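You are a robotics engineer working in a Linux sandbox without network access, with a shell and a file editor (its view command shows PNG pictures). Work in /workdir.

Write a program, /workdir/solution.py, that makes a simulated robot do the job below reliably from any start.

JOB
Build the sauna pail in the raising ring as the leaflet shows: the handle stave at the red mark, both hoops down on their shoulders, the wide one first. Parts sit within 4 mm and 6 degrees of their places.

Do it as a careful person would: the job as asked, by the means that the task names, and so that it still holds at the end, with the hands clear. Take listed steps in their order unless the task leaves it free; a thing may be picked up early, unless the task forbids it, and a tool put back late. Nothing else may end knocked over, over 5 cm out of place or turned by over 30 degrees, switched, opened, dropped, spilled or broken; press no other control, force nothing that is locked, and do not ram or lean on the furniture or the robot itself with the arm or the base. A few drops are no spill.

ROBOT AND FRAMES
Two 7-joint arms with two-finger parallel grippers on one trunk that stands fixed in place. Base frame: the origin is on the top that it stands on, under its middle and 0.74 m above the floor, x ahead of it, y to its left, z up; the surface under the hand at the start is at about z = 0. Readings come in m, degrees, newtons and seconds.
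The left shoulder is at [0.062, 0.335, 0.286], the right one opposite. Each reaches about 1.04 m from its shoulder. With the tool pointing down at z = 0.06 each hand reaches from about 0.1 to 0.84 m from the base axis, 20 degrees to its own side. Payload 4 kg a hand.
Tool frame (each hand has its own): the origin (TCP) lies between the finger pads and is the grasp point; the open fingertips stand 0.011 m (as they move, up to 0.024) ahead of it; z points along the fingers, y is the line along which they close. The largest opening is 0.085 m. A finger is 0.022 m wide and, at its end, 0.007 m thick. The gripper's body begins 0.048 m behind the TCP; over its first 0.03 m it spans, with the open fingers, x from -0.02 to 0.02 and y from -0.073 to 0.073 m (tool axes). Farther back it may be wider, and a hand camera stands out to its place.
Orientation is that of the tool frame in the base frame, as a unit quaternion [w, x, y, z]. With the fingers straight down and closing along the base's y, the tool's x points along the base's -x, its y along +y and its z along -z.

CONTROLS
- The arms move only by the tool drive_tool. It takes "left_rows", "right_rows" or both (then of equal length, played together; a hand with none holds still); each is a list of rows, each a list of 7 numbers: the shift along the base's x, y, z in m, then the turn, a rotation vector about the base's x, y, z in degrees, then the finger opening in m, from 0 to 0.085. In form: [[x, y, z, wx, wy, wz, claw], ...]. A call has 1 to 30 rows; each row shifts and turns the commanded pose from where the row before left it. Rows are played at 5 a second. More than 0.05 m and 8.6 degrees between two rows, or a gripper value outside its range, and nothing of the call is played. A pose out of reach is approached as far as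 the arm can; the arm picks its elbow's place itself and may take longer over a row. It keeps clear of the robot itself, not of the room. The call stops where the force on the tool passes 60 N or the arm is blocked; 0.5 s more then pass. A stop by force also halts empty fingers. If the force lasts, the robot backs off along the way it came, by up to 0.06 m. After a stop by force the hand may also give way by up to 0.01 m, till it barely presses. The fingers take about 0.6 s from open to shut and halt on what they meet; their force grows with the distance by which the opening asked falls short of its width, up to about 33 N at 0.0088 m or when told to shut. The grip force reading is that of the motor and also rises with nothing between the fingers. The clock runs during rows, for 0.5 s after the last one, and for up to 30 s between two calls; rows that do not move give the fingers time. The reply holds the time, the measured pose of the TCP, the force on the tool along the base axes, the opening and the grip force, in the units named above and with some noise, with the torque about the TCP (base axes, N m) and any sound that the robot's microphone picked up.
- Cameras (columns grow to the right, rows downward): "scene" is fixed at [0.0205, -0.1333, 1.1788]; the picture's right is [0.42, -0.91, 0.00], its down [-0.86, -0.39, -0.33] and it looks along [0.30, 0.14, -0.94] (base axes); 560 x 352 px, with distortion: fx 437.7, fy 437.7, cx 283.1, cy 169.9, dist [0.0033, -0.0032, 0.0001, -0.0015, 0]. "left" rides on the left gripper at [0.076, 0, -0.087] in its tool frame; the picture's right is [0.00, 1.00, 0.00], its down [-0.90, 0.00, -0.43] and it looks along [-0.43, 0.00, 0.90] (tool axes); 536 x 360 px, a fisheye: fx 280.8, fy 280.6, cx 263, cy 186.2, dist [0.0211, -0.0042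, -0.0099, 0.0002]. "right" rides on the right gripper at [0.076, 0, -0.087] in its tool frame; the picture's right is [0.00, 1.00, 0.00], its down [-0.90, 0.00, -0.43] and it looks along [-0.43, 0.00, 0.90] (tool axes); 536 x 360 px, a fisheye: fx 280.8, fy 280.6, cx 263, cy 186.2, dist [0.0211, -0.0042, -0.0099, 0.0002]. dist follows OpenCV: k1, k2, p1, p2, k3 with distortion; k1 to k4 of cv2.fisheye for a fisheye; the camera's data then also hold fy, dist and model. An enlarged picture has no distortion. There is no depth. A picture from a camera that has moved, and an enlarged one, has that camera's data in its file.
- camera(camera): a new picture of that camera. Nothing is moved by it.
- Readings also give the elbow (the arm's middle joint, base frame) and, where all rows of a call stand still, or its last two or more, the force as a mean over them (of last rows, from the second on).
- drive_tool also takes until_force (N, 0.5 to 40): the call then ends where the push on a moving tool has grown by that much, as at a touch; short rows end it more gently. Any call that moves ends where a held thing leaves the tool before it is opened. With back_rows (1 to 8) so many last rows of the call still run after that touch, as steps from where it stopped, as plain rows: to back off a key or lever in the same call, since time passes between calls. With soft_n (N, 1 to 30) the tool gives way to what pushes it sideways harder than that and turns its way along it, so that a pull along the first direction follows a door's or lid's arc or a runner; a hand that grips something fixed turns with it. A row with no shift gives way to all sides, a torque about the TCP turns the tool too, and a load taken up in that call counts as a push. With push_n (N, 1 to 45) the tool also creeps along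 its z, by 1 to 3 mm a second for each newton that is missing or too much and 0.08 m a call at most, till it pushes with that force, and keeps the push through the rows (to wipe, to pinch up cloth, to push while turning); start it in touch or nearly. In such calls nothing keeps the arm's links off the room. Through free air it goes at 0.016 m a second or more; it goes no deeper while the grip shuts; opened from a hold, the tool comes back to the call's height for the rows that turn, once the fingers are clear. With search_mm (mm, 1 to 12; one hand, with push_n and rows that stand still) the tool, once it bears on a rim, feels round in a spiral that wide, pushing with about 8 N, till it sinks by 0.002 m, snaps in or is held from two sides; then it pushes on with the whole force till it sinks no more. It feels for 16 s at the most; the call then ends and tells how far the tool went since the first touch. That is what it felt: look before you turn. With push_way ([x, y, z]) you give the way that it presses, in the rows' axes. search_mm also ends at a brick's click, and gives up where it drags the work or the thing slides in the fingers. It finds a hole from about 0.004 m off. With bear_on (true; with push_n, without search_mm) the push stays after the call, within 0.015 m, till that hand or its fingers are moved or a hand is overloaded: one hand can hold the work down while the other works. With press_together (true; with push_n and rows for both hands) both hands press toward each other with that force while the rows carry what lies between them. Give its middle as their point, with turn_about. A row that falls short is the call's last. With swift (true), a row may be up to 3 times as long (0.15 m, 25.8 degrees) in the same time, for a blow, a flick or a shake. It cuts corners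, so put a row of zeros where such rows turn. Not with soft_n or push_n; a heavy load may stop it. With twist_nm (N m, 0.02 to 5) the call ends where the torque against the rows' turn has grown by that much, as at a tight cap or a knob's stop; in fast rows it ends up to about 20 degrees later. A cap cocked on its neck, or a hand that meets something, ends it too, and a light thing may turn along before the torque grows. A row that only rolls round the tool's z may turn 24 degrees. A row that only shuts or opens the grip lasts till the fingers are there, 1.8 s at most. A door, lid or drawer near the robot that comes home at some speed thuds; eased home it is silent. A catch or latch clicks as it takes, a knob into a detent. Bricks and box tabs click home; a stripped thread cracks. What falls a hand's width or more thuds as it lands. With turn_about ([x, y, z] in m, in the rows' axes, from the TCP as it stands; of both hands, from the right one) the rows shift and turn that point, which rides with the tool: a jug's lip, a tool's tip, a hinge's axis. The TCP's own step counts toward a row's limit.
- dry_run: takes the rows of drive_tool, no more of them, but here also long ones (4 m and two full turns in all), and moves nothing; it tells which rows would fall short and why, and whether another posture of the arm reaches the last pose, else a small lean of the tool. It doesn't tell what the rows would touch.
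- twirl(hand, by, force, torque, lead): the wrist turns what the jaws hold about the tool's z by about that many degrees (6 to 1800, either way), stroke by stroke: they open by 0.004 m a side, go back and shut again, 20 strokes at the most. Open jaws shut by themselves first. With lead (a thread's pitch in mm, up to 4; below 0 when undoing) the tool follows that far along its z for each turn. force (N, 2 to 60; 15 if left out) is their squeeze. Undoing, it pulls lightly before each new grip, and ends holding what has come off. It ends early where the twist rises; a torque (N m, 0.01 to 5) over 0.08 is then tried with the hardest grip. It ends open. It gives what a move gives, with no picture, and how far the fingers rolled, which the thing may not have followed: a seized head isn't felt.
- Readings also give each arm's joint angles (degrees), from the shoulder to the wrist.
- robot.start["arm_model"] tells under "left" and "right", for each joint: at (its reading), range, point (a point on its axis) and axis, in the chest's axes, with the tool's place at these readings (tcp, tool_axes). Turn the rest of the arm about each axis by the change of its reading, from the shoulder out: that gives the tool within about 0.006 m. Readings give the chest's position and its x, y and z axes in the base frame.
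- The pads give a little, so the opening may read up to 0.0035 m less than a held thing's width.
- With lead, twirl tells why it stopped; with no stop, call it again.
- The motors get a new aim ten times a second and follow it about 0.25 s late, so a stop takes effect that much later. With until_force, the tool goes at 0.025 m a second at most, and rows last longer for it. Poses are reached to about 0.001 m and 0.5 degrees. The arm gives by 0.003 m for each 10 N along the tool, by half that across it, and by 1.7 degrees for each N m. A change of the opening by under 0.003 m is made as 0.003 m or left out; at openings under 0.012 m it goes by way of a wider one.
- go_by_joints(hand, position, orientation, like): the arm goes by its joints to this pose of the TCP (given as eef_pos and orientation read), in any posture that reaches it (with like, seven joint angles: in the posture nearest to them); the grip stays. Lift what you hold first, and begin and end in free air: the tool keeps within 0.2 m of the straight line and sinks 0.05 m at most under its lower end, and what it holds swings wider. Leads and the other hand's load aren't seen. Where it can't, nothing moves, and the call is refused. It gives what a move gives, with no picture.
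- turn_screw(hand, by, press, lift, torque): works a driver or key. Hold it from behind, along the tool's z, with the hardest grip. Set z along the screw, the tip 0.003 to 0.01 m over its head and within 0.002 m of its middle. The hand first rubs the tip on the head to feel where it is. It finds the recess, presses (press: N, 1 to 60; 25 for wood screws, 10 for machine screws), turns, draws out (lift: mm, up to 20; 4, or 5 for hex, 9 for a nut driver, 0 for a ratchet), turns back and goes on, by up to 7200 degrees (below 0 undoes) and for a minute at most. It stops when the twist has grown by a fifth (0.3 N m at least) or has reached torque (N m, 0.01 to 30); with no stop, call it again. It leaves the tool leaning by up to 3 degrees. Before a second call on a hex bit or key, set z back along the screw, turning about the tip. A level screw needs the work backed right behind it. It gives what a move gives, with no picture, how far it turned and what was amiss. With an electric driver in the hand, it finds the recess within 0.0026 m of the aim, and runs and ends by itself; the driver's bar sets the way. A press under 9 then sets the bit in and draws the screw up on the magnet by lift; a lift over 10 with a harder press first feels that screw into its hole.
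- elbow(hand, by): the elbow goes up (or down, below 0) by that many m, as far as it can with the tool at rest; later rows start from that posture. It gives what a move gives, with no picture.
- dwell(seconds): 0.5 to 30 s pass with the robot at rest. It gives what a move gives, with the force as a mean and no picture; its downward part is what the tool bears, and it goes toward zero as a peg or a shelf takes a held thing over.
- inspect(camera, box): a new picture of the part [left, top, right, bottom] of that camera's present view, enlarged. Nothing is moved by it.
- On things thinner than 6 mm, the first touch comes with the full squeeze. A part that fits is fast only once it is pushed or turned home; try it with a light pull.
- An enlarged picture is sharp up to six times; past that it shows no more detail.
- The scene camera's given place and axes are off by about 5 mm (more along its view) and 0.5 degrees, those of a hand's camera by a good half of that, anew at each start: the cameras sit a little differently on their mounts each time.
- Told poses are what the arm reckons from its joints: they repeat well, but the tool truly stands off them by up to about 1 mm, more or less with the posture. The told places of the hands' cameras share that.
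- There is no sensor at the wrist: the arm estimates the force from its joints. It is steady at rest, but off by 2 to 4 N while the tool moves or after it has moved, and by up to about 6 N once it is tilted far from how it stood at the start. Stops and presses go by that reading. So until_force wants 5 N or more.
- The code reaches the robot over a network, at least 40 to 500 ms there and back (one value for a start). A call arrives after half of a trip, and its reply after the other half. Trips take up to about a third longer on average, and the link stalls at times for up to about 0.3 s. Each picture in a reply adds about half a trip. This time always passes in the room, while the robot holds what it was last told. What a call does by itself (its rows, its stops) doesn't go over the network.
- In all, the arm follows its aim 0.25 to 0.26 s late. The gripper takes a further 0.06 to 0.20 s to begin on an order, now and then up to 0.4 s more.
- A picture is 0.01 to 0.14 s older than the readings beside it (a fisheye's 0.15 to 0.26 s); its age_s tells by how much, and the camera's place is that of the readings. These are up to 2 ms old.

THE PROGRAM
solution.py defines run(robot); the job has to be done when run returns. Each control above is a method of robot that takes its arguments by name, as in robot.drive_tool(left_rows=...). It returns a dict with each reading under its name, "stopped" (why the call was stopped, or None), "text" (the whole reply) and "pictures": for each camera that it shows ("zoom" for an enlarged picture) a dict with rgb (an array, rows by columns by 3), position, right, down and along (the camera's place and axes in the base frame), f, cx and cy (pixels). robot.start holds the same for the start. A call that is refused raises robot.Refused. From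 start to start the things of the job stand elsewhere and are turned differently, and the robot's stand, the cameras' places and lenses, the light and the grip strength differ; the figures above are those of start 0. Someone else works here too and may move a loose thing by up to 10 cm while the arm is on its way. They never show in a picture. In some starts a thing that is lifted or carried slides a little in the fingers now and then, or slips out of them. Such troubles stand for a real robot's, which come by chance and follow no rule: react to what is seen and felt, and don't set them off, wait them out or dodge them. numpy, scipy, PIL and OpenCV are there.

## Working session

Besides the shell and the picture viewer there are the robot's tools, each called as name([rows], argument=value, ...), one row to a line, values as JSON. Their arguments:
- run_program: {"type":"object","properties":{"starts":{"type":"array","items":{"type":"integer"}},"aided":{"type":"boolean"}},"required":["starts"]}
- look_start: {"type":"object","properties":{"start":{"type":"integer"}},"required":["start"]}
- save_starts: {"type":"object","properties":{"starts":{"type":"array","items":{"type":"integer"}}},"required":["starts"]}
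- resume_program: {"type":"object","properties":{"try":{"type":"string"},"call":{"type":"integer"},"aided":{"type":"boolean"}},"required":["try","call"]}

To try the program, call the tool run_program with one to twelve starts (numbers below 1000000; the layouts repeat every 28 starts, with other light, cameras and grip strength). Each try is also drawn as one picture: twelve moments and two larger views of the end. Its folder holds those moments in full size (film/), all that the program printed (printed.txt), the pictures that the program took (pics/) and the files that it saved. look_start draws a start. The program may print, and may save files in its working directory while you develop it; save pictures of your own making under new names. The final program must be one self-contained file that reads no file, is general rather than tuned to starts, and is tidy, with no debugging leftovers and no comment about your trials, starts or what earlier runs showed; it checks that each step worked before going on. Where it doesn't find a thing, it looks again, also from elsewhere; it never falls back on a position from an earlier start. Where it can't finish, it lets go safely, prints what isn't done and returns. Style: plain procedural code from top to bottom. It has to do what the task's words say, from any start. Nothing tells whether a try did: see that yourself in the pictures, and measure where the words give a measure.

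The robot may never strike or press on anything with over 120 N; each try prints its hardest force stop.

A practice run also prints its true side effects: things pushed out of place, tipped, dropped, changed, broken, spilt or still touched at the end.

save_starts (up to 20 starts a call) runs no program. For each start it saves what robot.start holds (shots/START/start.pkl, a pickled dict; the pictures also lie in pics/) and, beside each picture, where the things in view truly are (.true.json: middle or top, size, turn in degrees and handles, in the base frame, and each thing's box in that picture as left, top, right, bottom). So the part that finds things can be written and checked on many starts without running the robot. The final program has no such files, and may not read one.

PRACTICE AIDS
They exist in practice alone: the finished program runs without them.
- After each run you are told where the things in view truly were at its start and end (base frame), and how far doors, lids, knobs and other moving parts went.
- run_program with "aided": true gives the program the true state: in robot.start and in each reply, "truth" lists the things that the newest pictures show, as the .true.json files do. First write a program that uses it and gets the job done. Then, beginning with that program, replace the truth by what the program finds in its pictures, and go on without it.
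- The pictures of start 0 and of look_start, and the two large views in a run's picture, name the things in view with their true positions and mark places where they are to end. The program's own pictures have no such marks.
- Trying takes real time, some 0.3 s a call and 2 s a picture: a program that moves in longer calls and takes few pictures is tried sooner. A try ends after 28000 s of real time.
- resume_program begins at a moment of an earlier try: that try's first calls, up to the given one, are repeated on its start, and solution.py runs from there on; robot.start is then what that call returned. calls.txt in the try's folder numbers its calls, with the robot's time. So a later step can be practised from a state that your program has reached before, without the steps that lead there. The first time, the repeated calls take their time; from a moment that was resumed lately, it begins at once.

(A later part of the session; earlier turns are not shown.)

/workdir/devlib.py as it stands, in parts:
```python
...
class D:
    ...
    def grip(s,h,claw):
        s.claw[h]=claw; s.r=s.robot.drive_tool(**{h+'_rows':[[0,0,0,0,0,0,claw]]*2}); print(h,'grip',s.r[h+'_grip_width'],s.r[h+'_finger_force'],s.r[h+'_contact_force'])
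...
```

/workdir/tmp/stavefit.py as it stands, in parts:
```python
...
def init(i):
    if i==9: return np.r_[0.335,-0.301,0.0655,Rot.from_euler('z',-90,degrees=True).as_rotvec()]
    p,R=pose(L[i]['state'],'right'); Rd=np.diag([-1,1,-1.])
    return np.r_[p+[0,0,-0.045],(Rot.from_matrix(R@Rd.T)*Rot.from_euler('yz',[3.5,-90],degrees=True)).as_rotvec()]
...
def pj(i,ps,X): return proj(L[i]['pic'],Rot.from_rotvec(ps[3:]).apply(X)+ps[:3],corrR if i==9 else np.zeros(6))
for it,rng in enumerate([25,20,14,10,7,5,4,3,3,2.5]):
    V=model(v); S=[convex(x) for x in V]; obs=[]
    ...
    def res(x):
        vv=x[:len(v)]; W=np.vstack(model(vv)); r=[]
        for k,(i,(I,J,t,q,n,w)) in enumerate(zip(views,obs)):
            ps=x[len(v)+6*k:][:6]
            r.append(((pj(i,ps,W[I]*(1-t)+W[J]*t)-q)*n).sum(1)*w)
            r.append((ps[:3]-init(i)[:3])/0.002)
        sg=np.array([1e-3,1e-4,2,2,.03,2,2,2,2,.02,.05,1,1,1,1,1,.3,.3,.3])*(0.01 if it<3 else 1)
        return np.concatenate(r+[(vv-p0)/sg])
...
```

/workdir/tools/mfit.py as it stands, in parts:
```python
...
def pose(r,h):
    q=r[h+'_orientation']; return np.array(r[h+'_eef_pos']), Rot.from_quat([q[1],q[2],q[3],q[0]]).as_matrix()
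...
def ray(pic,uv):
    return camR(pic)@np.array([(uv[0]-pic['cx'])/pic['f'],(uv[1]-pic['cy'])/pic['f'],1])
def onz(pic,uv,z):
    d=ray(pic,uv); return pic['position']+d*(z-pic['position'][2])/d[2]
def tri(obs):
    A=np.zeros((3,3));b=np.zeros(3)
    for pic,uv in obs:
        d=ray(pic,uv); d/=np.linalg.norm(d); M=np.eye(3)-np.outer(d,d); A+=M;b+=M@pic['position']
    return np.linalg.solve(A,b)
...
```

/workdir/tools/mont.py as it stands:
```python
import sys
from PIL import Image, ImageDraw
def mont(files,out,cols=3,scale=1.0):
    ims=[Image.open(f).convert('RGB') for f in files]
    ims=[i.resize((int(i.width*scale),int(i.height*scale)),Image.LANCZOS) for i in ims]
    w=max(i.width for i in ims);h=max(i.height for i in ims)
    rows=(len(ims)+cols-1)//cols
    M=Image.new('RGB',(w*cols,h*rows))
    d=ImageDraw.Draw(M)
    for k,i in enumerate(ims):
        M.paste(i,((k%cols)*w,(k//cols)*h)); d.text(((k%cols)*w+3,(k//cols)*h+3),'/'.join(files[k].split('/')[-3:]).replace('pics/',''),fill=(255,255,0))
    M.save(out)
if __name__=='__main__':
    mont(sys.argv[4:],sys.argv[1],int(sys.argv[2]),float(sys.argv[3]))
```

View /workdir/tmp/a.png

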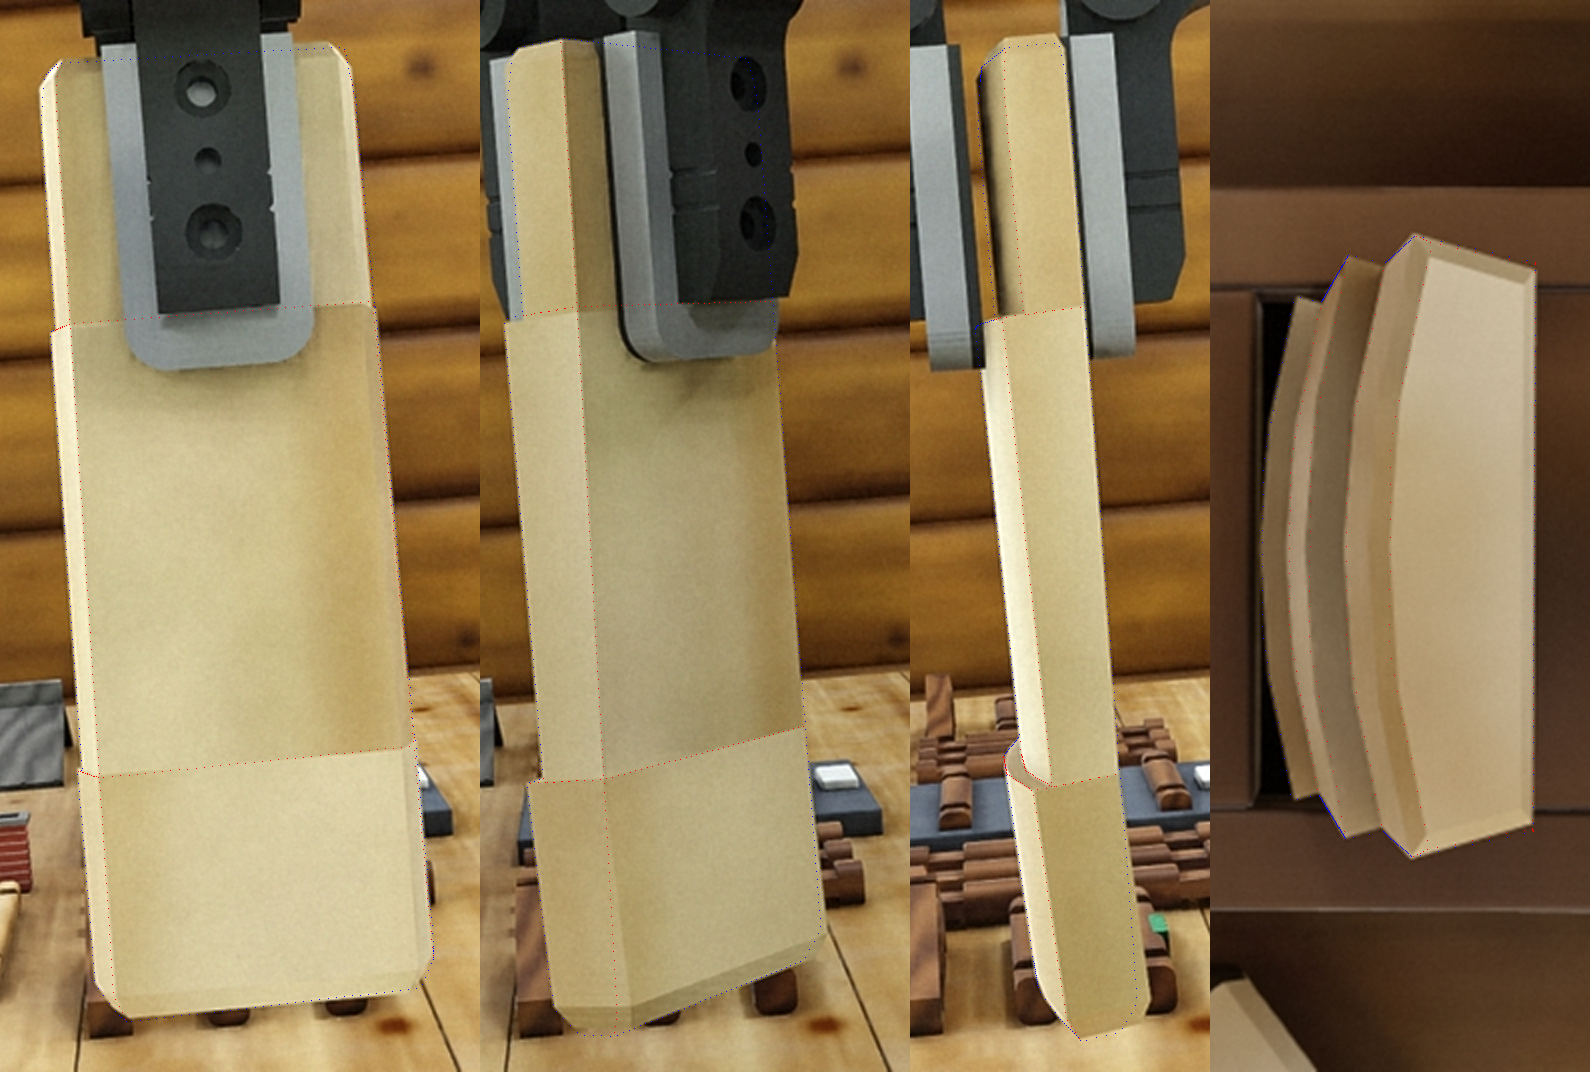

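```bash
cd /workdir; python3 - <<'EOF'
s=open('tmp/stavefit.py').read()
a=s.index("names="); b=s.index("views=")
s=s[:a]+'''names='a0 s z1 z2 H R1 R1b R2 R2b R3 R3b g cbz cbi cbo cbg ctz cti cto ctg'.split()
p0=np.array([64.5,0.07,29.5,84,115,75.5,75.5,73.5,70.5,68.5,66.5,0.1,3.5,2,2,1.5,4,1,2,1.])
def sect(a,R,g,z):
    h=np.pi/11; he=h-g/R
    return [(a,s*(a*np.tan(h)-g),z) for s in(1,-1)]+[(R*np.cos(t),R*np.sin(t),z) for t in np.linspace(-he,he,5)]
def model(v):
    a0,s,z1,z2,H,R1,R1b,R2,R2b,R3,R3b,g,cbz,cbi,cbo,cbg,ctz,cti,cto,ctg=v
    a=lambda z:a0-s*z
    A=sect(a0+cbi,R1-cbo,g+cbg,0)+sect(a(cbz),R1,g,cbz)+sect(a(z1),R1b,g,z1)
    B=sect(a(z1),R2,g,z1)+sect(a(z2),R2b,g,z2)
    D=sect(a(z2),R3,g,z2)+sect(a(H-ctz),R3b,g,H-ctz)+sect(a(H)+cti,R3b-cto,g+ctg,H)
    return [(np.array(x)-[66,0,57.5])/1000 for x in(A,B,D)]
'''+s[b:]
s=s.replace("sg=np.array([1e-3,1e-4,2,2,.03,2,2,2,2,.02,.05,1,1,1,1,1,.3,.3,.3])","sg=np.array([2,1e-4,2,2,.03,2,2,2,2,2,2,.01,1,1,1,1,1,1,1,1])")
s=s.replace("r.append((ps[:3]-init(i)[:3])/0.002)","r.append((ps[:3]-init(i)[:3])/(0.002 if i!=9 else 0.0003))")
s=s.replace("[25,20,14,10,7,5,4,3,3,2.5]","[25,20,14,10,7,5,5,5,4,4,3,3,2.5]")
open('tmp/stavefit.py','w').write(s)
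EOF
python3 tmp/stavefit.py
```

```text
{'a0': 65.341, 's': 0.07, 'z1': 29.754, 'z2': 83.902, 'H': 114.996, 'R1': 76.48, 'R1b': 76.468, 'R2': 74.241, 'R2b': 71.783, 'R3': 69.092, 'R3b': 67.505, 'g': 0.1, 'cbz': 2.552, 'cbi': -1.929, 'cbo': 1.22, 'cbg': 0.178, 'ctz': 0.82, 'cti': 0.145, 'cto': 1.963, 'ctg': 2.029}
0.17503942159525837
15 [358.9 -92.2 286.7] [-89.94   3.79   0.19]
17 [358.2 -93.  287.4] [-44.92   2.86  -0.08]
18 [357.2 -94.3 286.8] [0.18 3.69 0.22]
20 [356.4 -93.9 286.7] [ 8.69  3.79 -0.22]
9 [ 335.5 -299.7   61.9] [-90.11   0.27   0.19]
```

View /workdir/tmp/a.png

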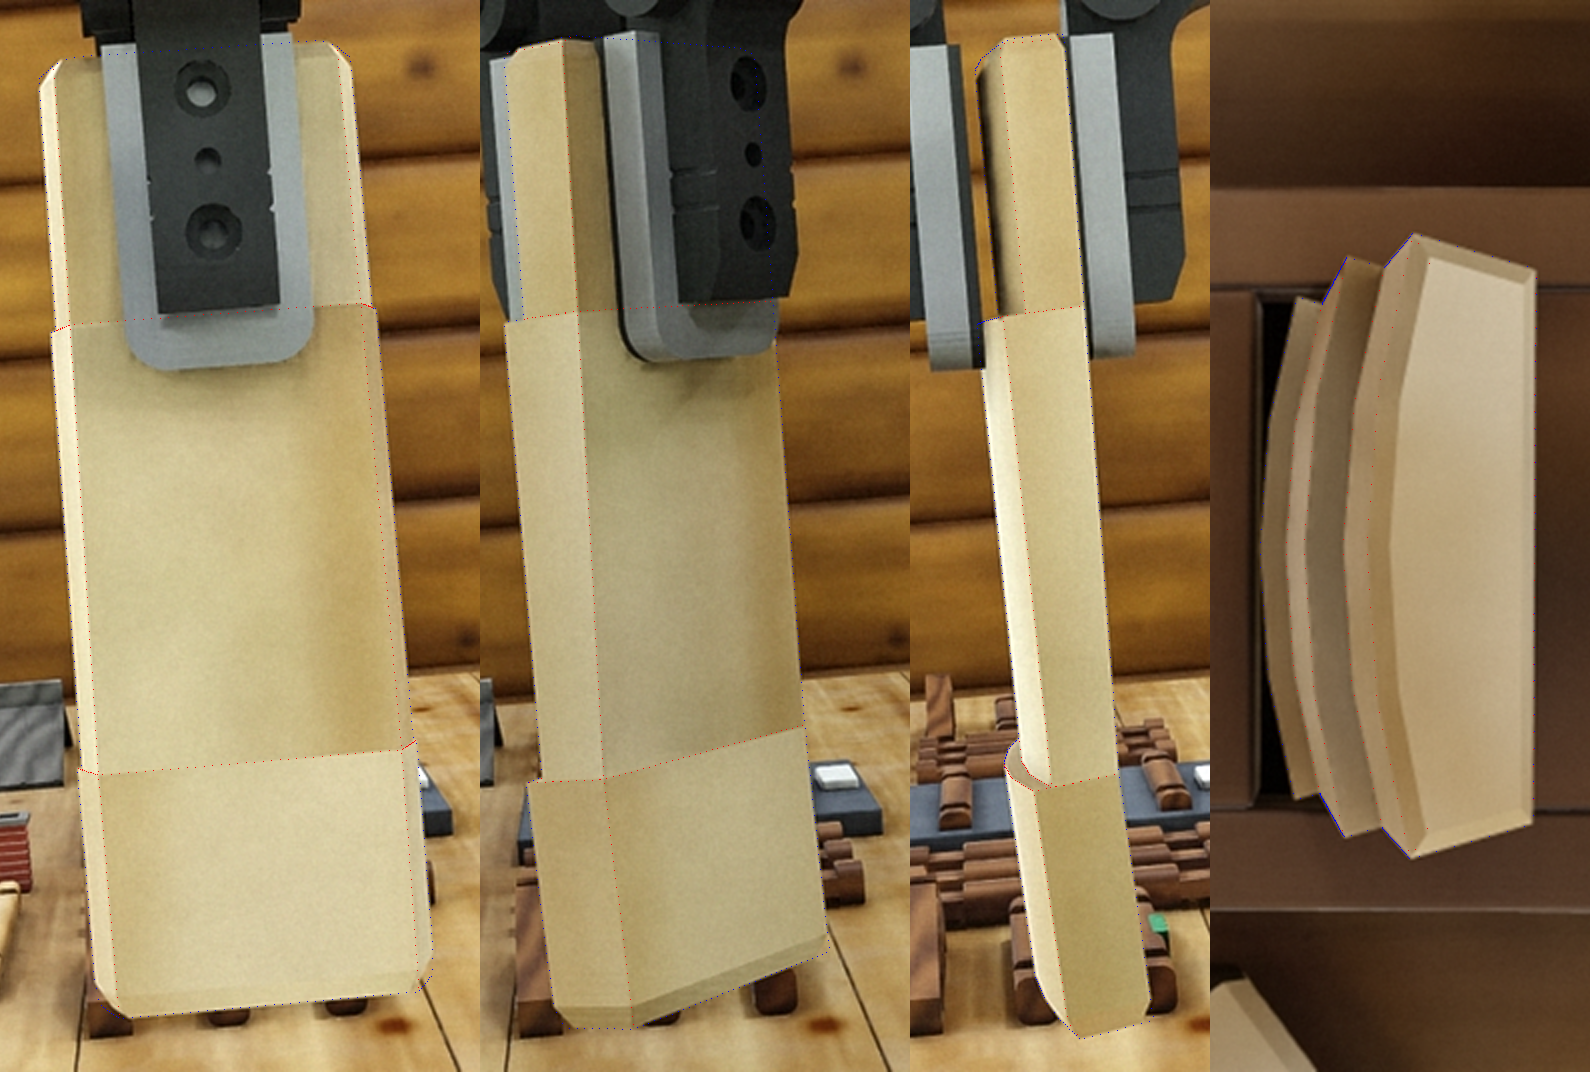

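```bash
cd /workdir
python3 - <<'EOF'
import pickle,numpy as np
from scipy.spatial.transform import Rotation as Rot
np.set_printoptions(precision=4,suppress=True,linewidth=150)
for st in (0,1):
  s=pickle.load(open(f'shots/{st}/start.pkl','rb'))
  for h in ('left','right'):
    m=s['arm_model'][h]; P=np.array(m['point']+[m['tcp']]); A=np.array(m['axis']); T=np.array(m['tool_axes']); q=np.radians(m['at'])
    for j in range(7):
        R=Rot.from_rotvec(-q[j]*A[j]/np.linalg.norm(A[j])).as_matrix()
        P[j+1:]=(P[j+1:]-P[j])@R.T+P[j]; A[j+1:]=A[j+1:]@R.T; T=T@R.T
    print(h); print(np.c_[P[:7],A]) if st==0 else None; print(P[7],T.ravel())
EOF
python3 tools/mont.py tmp/a.png 2 1.5 shots/3/pics/000_scene.png shots/6/pics/000_scene.png shots/9/pics/000_scene.png runs/003_start0/pics/003_scene.png
```

```text
left
[[ 0.06    0.33   -0.1283  0.      0.     -1.    ]
 [ 0.06    0.3354  0.     -0.      1.      0.    ]
 [ 0.06    0.3417  0.2104 -0.0001 -0.      1.    ]
 [ 0.06    0.3354  0.4208 -0.      0.9999  0.    ]
 [ 0.06    0.3289  0.6292 -0.     -0.      1.    ]
 [ 0.06    0.3288  0.7351 -0.      1.      0.0001]
 [ 0.06    0.3286  0.9025  0.     -0.0001  1.    ]]
[0.06   0.3286 1.0446] [-1.     -0.      0.      0.     -1.     -0.0001  0.     -0.0001  1.    ]
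right
[[ 0.06   -0.33   -0.1283  0.      0.      1.    ]
 [ 0.06   -0.3353 -0.     -0.0001  1.      0.    ]
 [ 0.06   -0.3418  0.2104  0.      0.     -1.    ]
 [ 0.06   -0.3353  0.4208 -0.      1.      0.0001]
 [ 0.0599 -0.3291  0.6293  0.      0.     -1.    ]
 [ 0.0599 -0.3289  0.7352 -0.0001  1.      0.0001]
 [ 0.0599 -0.3287  0.9027 -0.      0.0001 -1.    ]]
[ 0.0599 -0.3287  1.0447] [-1.     -0.0001  0.      0.0001 -1.     -0.0001  0.     -0.0001  1.    ]
left
[0.0599 0.3285 1.0446] [-1.     -0.0001 -0.0001  0.0001 -1.     -0.0001 -0.     -0.0001  1.    ]
right
[ 0.0599 -0.3287  1.0446] [-1.     -0.0002 -0.0001  0.0002 -1.      0.0001 -0.0001  0.0001  1.    ]
```

View /workdir/tmp/a.png

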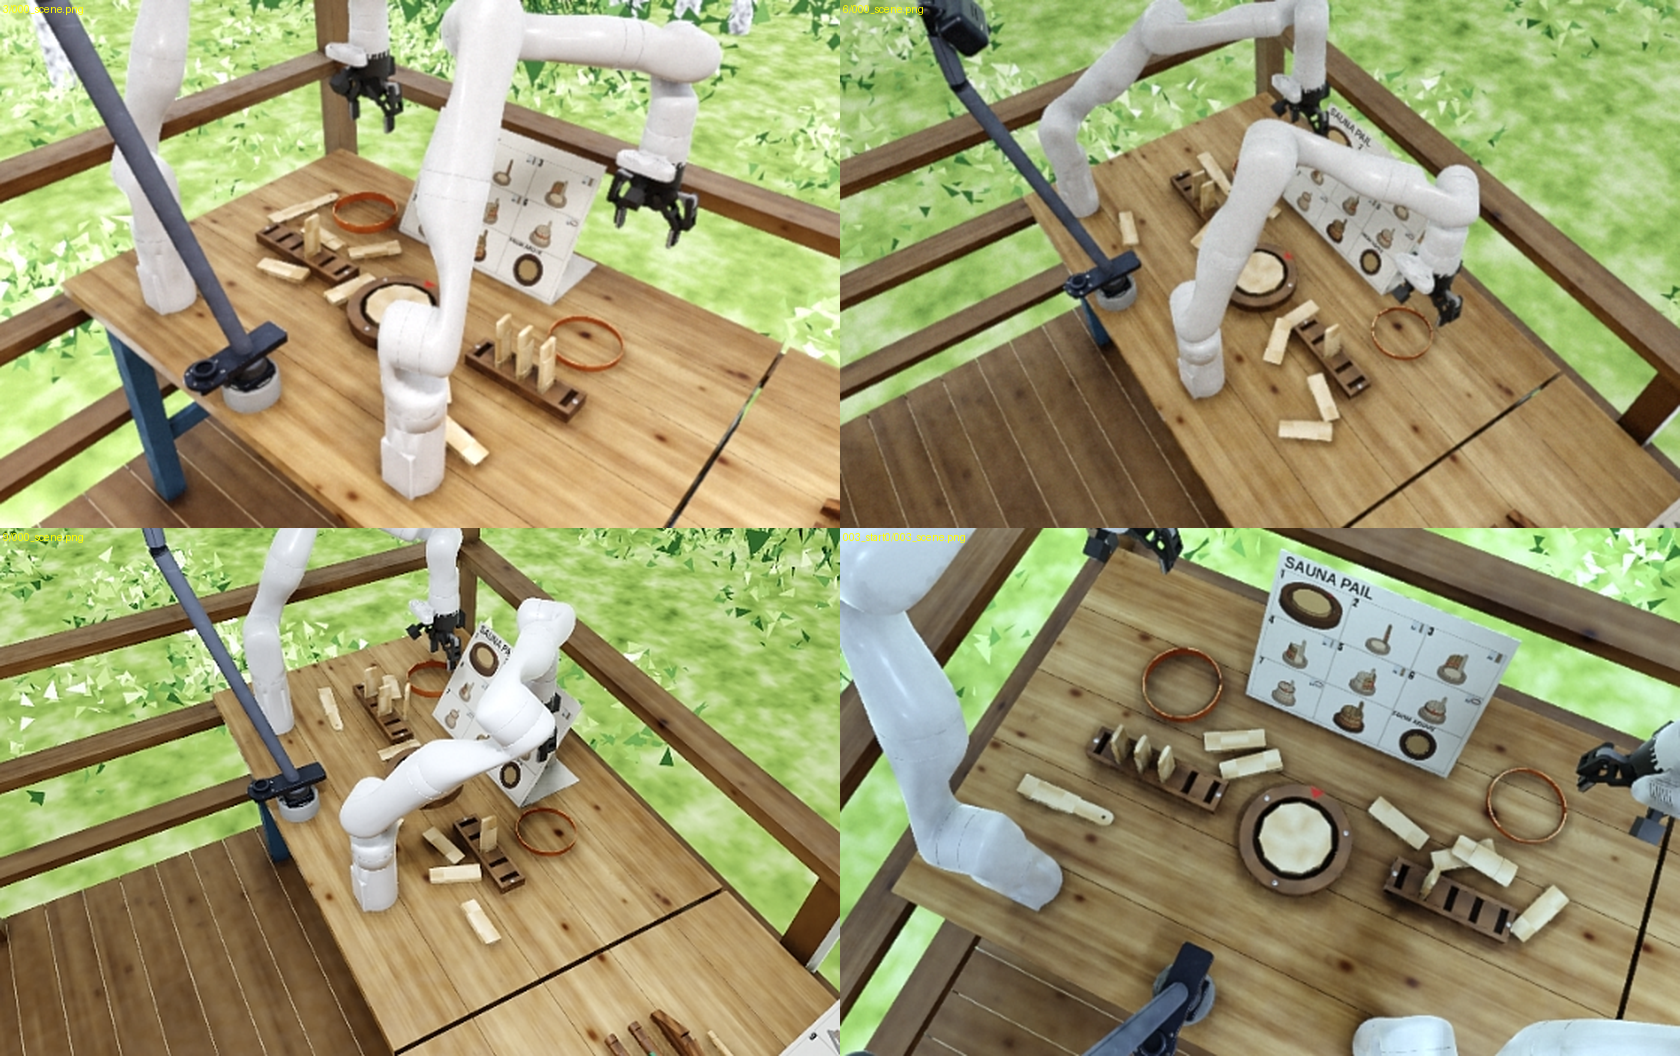

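```bash
cd /workdir; python3 - <<'EOF'
import sys; sys.path.insert(0,'tools')
from mfit import *
import json
np.set_printoptions(precision=3,suppress=True,linewidth=150)
def pic(f,off=(0,0)):
    p=json.load(open(f)); p={k:(np.array(v) if isinstance(v,list) else v) for k,v in p.items()}; return p
p3=pic('shots/3/pics/000_scene.json');p6=pic('shots/6/pics/000_scene.json');p9=pic('shots/9/pics/000_scene.json');p0=pic('runs/003_start0/pics/003_scene.json')
u=lambda x,y:((x%840)/1.5,(y%528)/1.5)
print('table corners',onz(p3,u(64,286),0),onz(p3,u(343,150),0),onz(p9,u(214,692),0),onz(p0,u(891,892),0),onz(p9,u(720,889),0),onz(p9,u(397,1052),0),'start6',onz(p6,u(1025,196),0))
# rail lines: intersect planes
def line(obs,axis):
    # line parallel to axis; solve other two coords
    A=[];b=[]; o=[i for i in range(3) if i!=axis]
    for p,uv in obs:
        d=ray(p,uv); n=np.cross(d,np.eye(3)[axis]); n/=np.linalg.norm(n); A.append(n[o]); b.append(n@p['position'])
    return np.linalg.lstsq(np.array(A),np.array(b),rcond=None)[0]
print('left rail top outer', line([(p3,u(0,167)),(p9,u(0,660))],0))
for nm,p,uv in [('L top outer',p3,u(0,167)),('L bottom inner',p3,u(0,202)),('L top outer',p9,u(0,660)),('L bottom inner',p9,u(0,690)),('L inner p0',p0,u(1000,640)),('F top outer',p3,u(839,218)),('F low inner',p3,u(839,252)),('F inner p0',p0,u(1679,672)),('F outer p0',p0,u(1679,608))]:
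    print(nm,[onz(p,uv,z)[:2] for z in (0.15,0.2,0.25,0.3)])
print('mast',tri([(p3,u(240,340)),(p9,u(290,775))]),tri([(p3,u(277,330)),(p9,u(318,767)),(p0,u(1197,950))]),tri([(p3,u(200,378)),(p9,u(258,792))]))
print('mast rod', [onz(p9,u(160,560),z) for z in (0.6,0.7,0.8,0.9)],[onz(p3,u(65,0),z) for z in (0.5,0.6,0.7)])
print('leaflet',[onz(p0,u(*a),z) for a,z in [((1245,695),0.0),((1447,777),0.0),((1281,550),0.265),((1522,641),0.265)]])
print('racks',[onz(p0,u(*a),0.03) for a in [(1102,725),(1087,756),(1211,812),(1224,778),(1396,859),(1383,890),(1504,940),(1514,909)]])
L=pickle.load(open('tmp/log004.pkl','rb'))
for z in (0.026,0.03,0.034): print(z,[onz(L[10]['pic'],a,z)[:2] for a in [(141,215),(509,215),(509,321),(141,320),(236,231),(260,305),(312,231),(149,267),(499,268)]])
g=L[16]['pic']; p,R=pose(L[16]['state'],'right')
def ony(pic,uv,y):
    d=ray(pic,uv); return pic['position']+d*(y-pic['position'][1])/d[1]
for nm,uv in dict(camtopR=(407,1242),cambotR=(389,1288),cambotL=(361,1276),camtopL=(377,1233),strut=(330,1245),boxTL=(205,1232),boxBL=(214,1298),boxBR=(243,1290),baseL=(228,1200),baseR=(326,1200),basebotL=(245,1272),basebotR=(328,1262),knL=(257,1280),knR=(310,1280),k2L=(272,1370),k2R=(308,1370),visR=(388,1190),visT=(380,1136),visB=(360,1220),tip=(293,1427)).items():
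    print(nm,((ony(g,(uv[0],uv[1]-1072),p[1]+0.003)-p)@R*1000).round(0)[[0,2]],end='; ')
print()
g=L[19]['pic']; p,R=pose(L[19]['state'],'right')
for nm,uv in dict(kL=(736,1308),kR=(907,1302),lowL=(775,1370),lowR=(876,1366),fL=(804,1395),fR=(851,1395),f2L=(808,1420),tipL=(814,1428),tipR=(843,1425),baseL=(763,1230),baseR=(866,1230),palm=(823,1330),ft=(805,1378)).items():
    print(nm,((ony(g,(uv[0]-536,uv[1]-1072),p[1]+0.003)-p)@R*1000).round(0)[[1,2]],end='; ')
print()
g=L[18]['pic']; p,R=pose(L[18]['state'],'right')
for nm,uv in dict(tipL=(757,720),tipLi=(783,720),tipRi=(836,714),tipR=(859,712),bkL=(725,696),bkL2=(720,675),bkR=(882,684),bkR2=(883,660),padtopL=(745,559),padtopR=(848,554),neckL=(716,570),neckR=(880,565)).items():
    print(nm,((ony(g,(uv[0]-536,uv[1]-536),p[1]+0.012)-p)@R*1000).round(1)[[1,2]],end='; ')
EOF
```

```text
table corners [-0.066  0.544  0.   ] [0.74  0.525 0.   ] [-0.03   0.585  0.   ] [-0.07   0.565  0.   ] [ 0.772 -0.664  0.   ] [-0.042 -0.666  0.   ] start6 [-0.054  0.441  0.   ]
left rail top outer [0.518 0.311]
L top outer [array([-0.008,  0.849]), array([-0.038,  0.746]), array([-0.069,  0.643]), array([-0.099,  0.54 ])]
L bottom inner [array([-0.077,  0.7  ]), array([-0.103,  0.606]), array([-0.129,  0.513]), array([-0.155,  0.419])]
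L top outer [array([-0.544,  0.798]), array([-0.533,  0.711]), array([-0.522,  0.624]), array([-0.511,  0.537])]
L bottom inner [array([-0.557,  0.65 ]), array([-0.546,  0.57 ]), array([-0.535,  0.489]), array([-0.523,  0.408])]
L inner p0 [array([0.401, 0.565]), array([0.382, 0.531]), array([0.364, 0.497]), array([0.345, 0.463])]
F top outer [array([ 0.981, -0.657]), array([ 0.889, -0.667]), array([ 0.798, -0.676]), array([ 0.706, -0.686])]
F low inner [array([ 0.857, -0.691]), array([ 0.773, -0.699]), array([ 0.689, -0.706]), array([ 0.604, -0.713])]
F inner p0 [array([ 0.845, -0.561]), array([ 0.805, -0.541]), array([ 0.765, -0.52 ]), array([ 0.725, -0.499])]
F outer p0 [array([ 0.977, -0.532]), array([ 0.931, -0.512]), array([ 0.884, -0.493]), array([ 0.838, -0.474])]
mast [0.025 0.061 0.073] [0.07  0.005 0.111] [-0.058  0.076  0.036]
mast rod [array([-0.119,  0.244,  0.6  ]), array([-0.143,  0.038,  0.7  ]), array([-0.166, -0.167,  0.8  ]), array([-0.19 , -0.373,  0.9  ])] [array([0.186, 0.723, 0.5  ]), array([0.035, 0.386, 0.6  ]), array([-0.116,  0.05 ,  0.7  ])]
leaflet [array([0.552, 0.153, 0.   ]), array([ 0.555, -0.272,  0.   ]), array([0.705, 0.15 , 0.265]), array([ 0.704, -0.273,  0.265])]
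racks [array([0.367, 0.368, 0.03 ]), array([0.299, 0.362, 0.03 ]), array([0.298, 0.101, 0.03 ]), array([0.367, 0.108, 0.03 ]), array([ 0.356, -0.237,  0.03 ]), array([ 0.295, -0.236,  0.03 ]), array([ 0.301, -0.455,  0.03 ]), array([ 0.359, -0.455,  0.03 ])]
0.026 [array([ 0.304, -0.455]), array([ 0.304, -0.236]), array([ 0.367, -0.236]), array([ 0.367, -0.455]), array([ 0.314, -0.398]), array([ 0.358, -0.384]), array([ 0.313, -0.353]), array([ 0.335, -0.45 ]), array([ 0.335, -0.242])]
0.03 [array([ 0.304, -0.453]), array([ 0.304, -0.237]), array([ 0.367, -0.236]), array([ 0.366, -0.453]), array([ 0.314, -0.397]), array([ 0.357, -0.383]), array([ 0.314, -0.352]), array([ 0.335, -0.448]), array([ 0.335, -0.242])]
0.034 [array([ 0.305, -0.451]), array([ 0.305, -0.237]), array([ 0.366, -0.237]), array([ 0.366, -0.451]), array([ 0.314, -0.396]), array([ 0.357, -0.382]), array([ 0.314, -0.352]), array([ 0.335, -0.446]), array([ 0.335, -0.243])]
camtopR [ 103. -116.]; cambotR [ 86. -82.]; cambotL [ 64. -92.]; camtopL [  79. -124.]; strut [  41. -117.]; boxTL [ -54. -131.]; boxBL [-52. -82.]; boxBR [-29. -87.]; baseL [ -35. -153.]; baseR [  40. -150.]; basebotL [ -27. -100.]; basebotR [  39. -104.]; knL [-18. -93.]; knR [ 24. -91.]; k2L [-12. -24.]; k2R [ 17. -22.]; visR [  90. -155.]; visT [  86. -194.]; visB [  66. -134.]; tip [ 1. 22.]; 
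kL [-64. -76.]; kR [ 71. -72.]; lowL [-38. -26.]; lowR [ 43. -24.]; fL [-17.  -5.]; fR [21. -2.]; f2L [-16.  15.]; tipL [-11.  22.]; tipR [12. 22.]; baseL [ -37. -132.]; baseR [  42. -128.]; palm [  2. -55.]; ft [-15. -18.]; 
tipL [-10.6  22.1]; tipLi [-4.4 22.6]; tipRi [ 8.4 22.2]; tipR [13.9 22.1]; bkL [-17.7  15.8]; bkL2 [-18.4  10.8]; bkR [19.9 15.9]; bkR2 [20.6 10.2]; padtopL [-10.1 -15.8]; padtopR [ 14.2 -15.2]; neckL [-17.2 -13.8]; neckR [ 21.6 -12.1]; 
```

```bash
cd /workdir
python3 tools/mont.py tmp/a.png 4 0.78 $(for i in 1 2 3 4 5 6 7 8 9 10 11 12 13 0; do echo shots/$i/pics/000_left.png; done) shots/4/pics/000_right.png shots/6/pics/000_right.png
```

```text
(no output)
```

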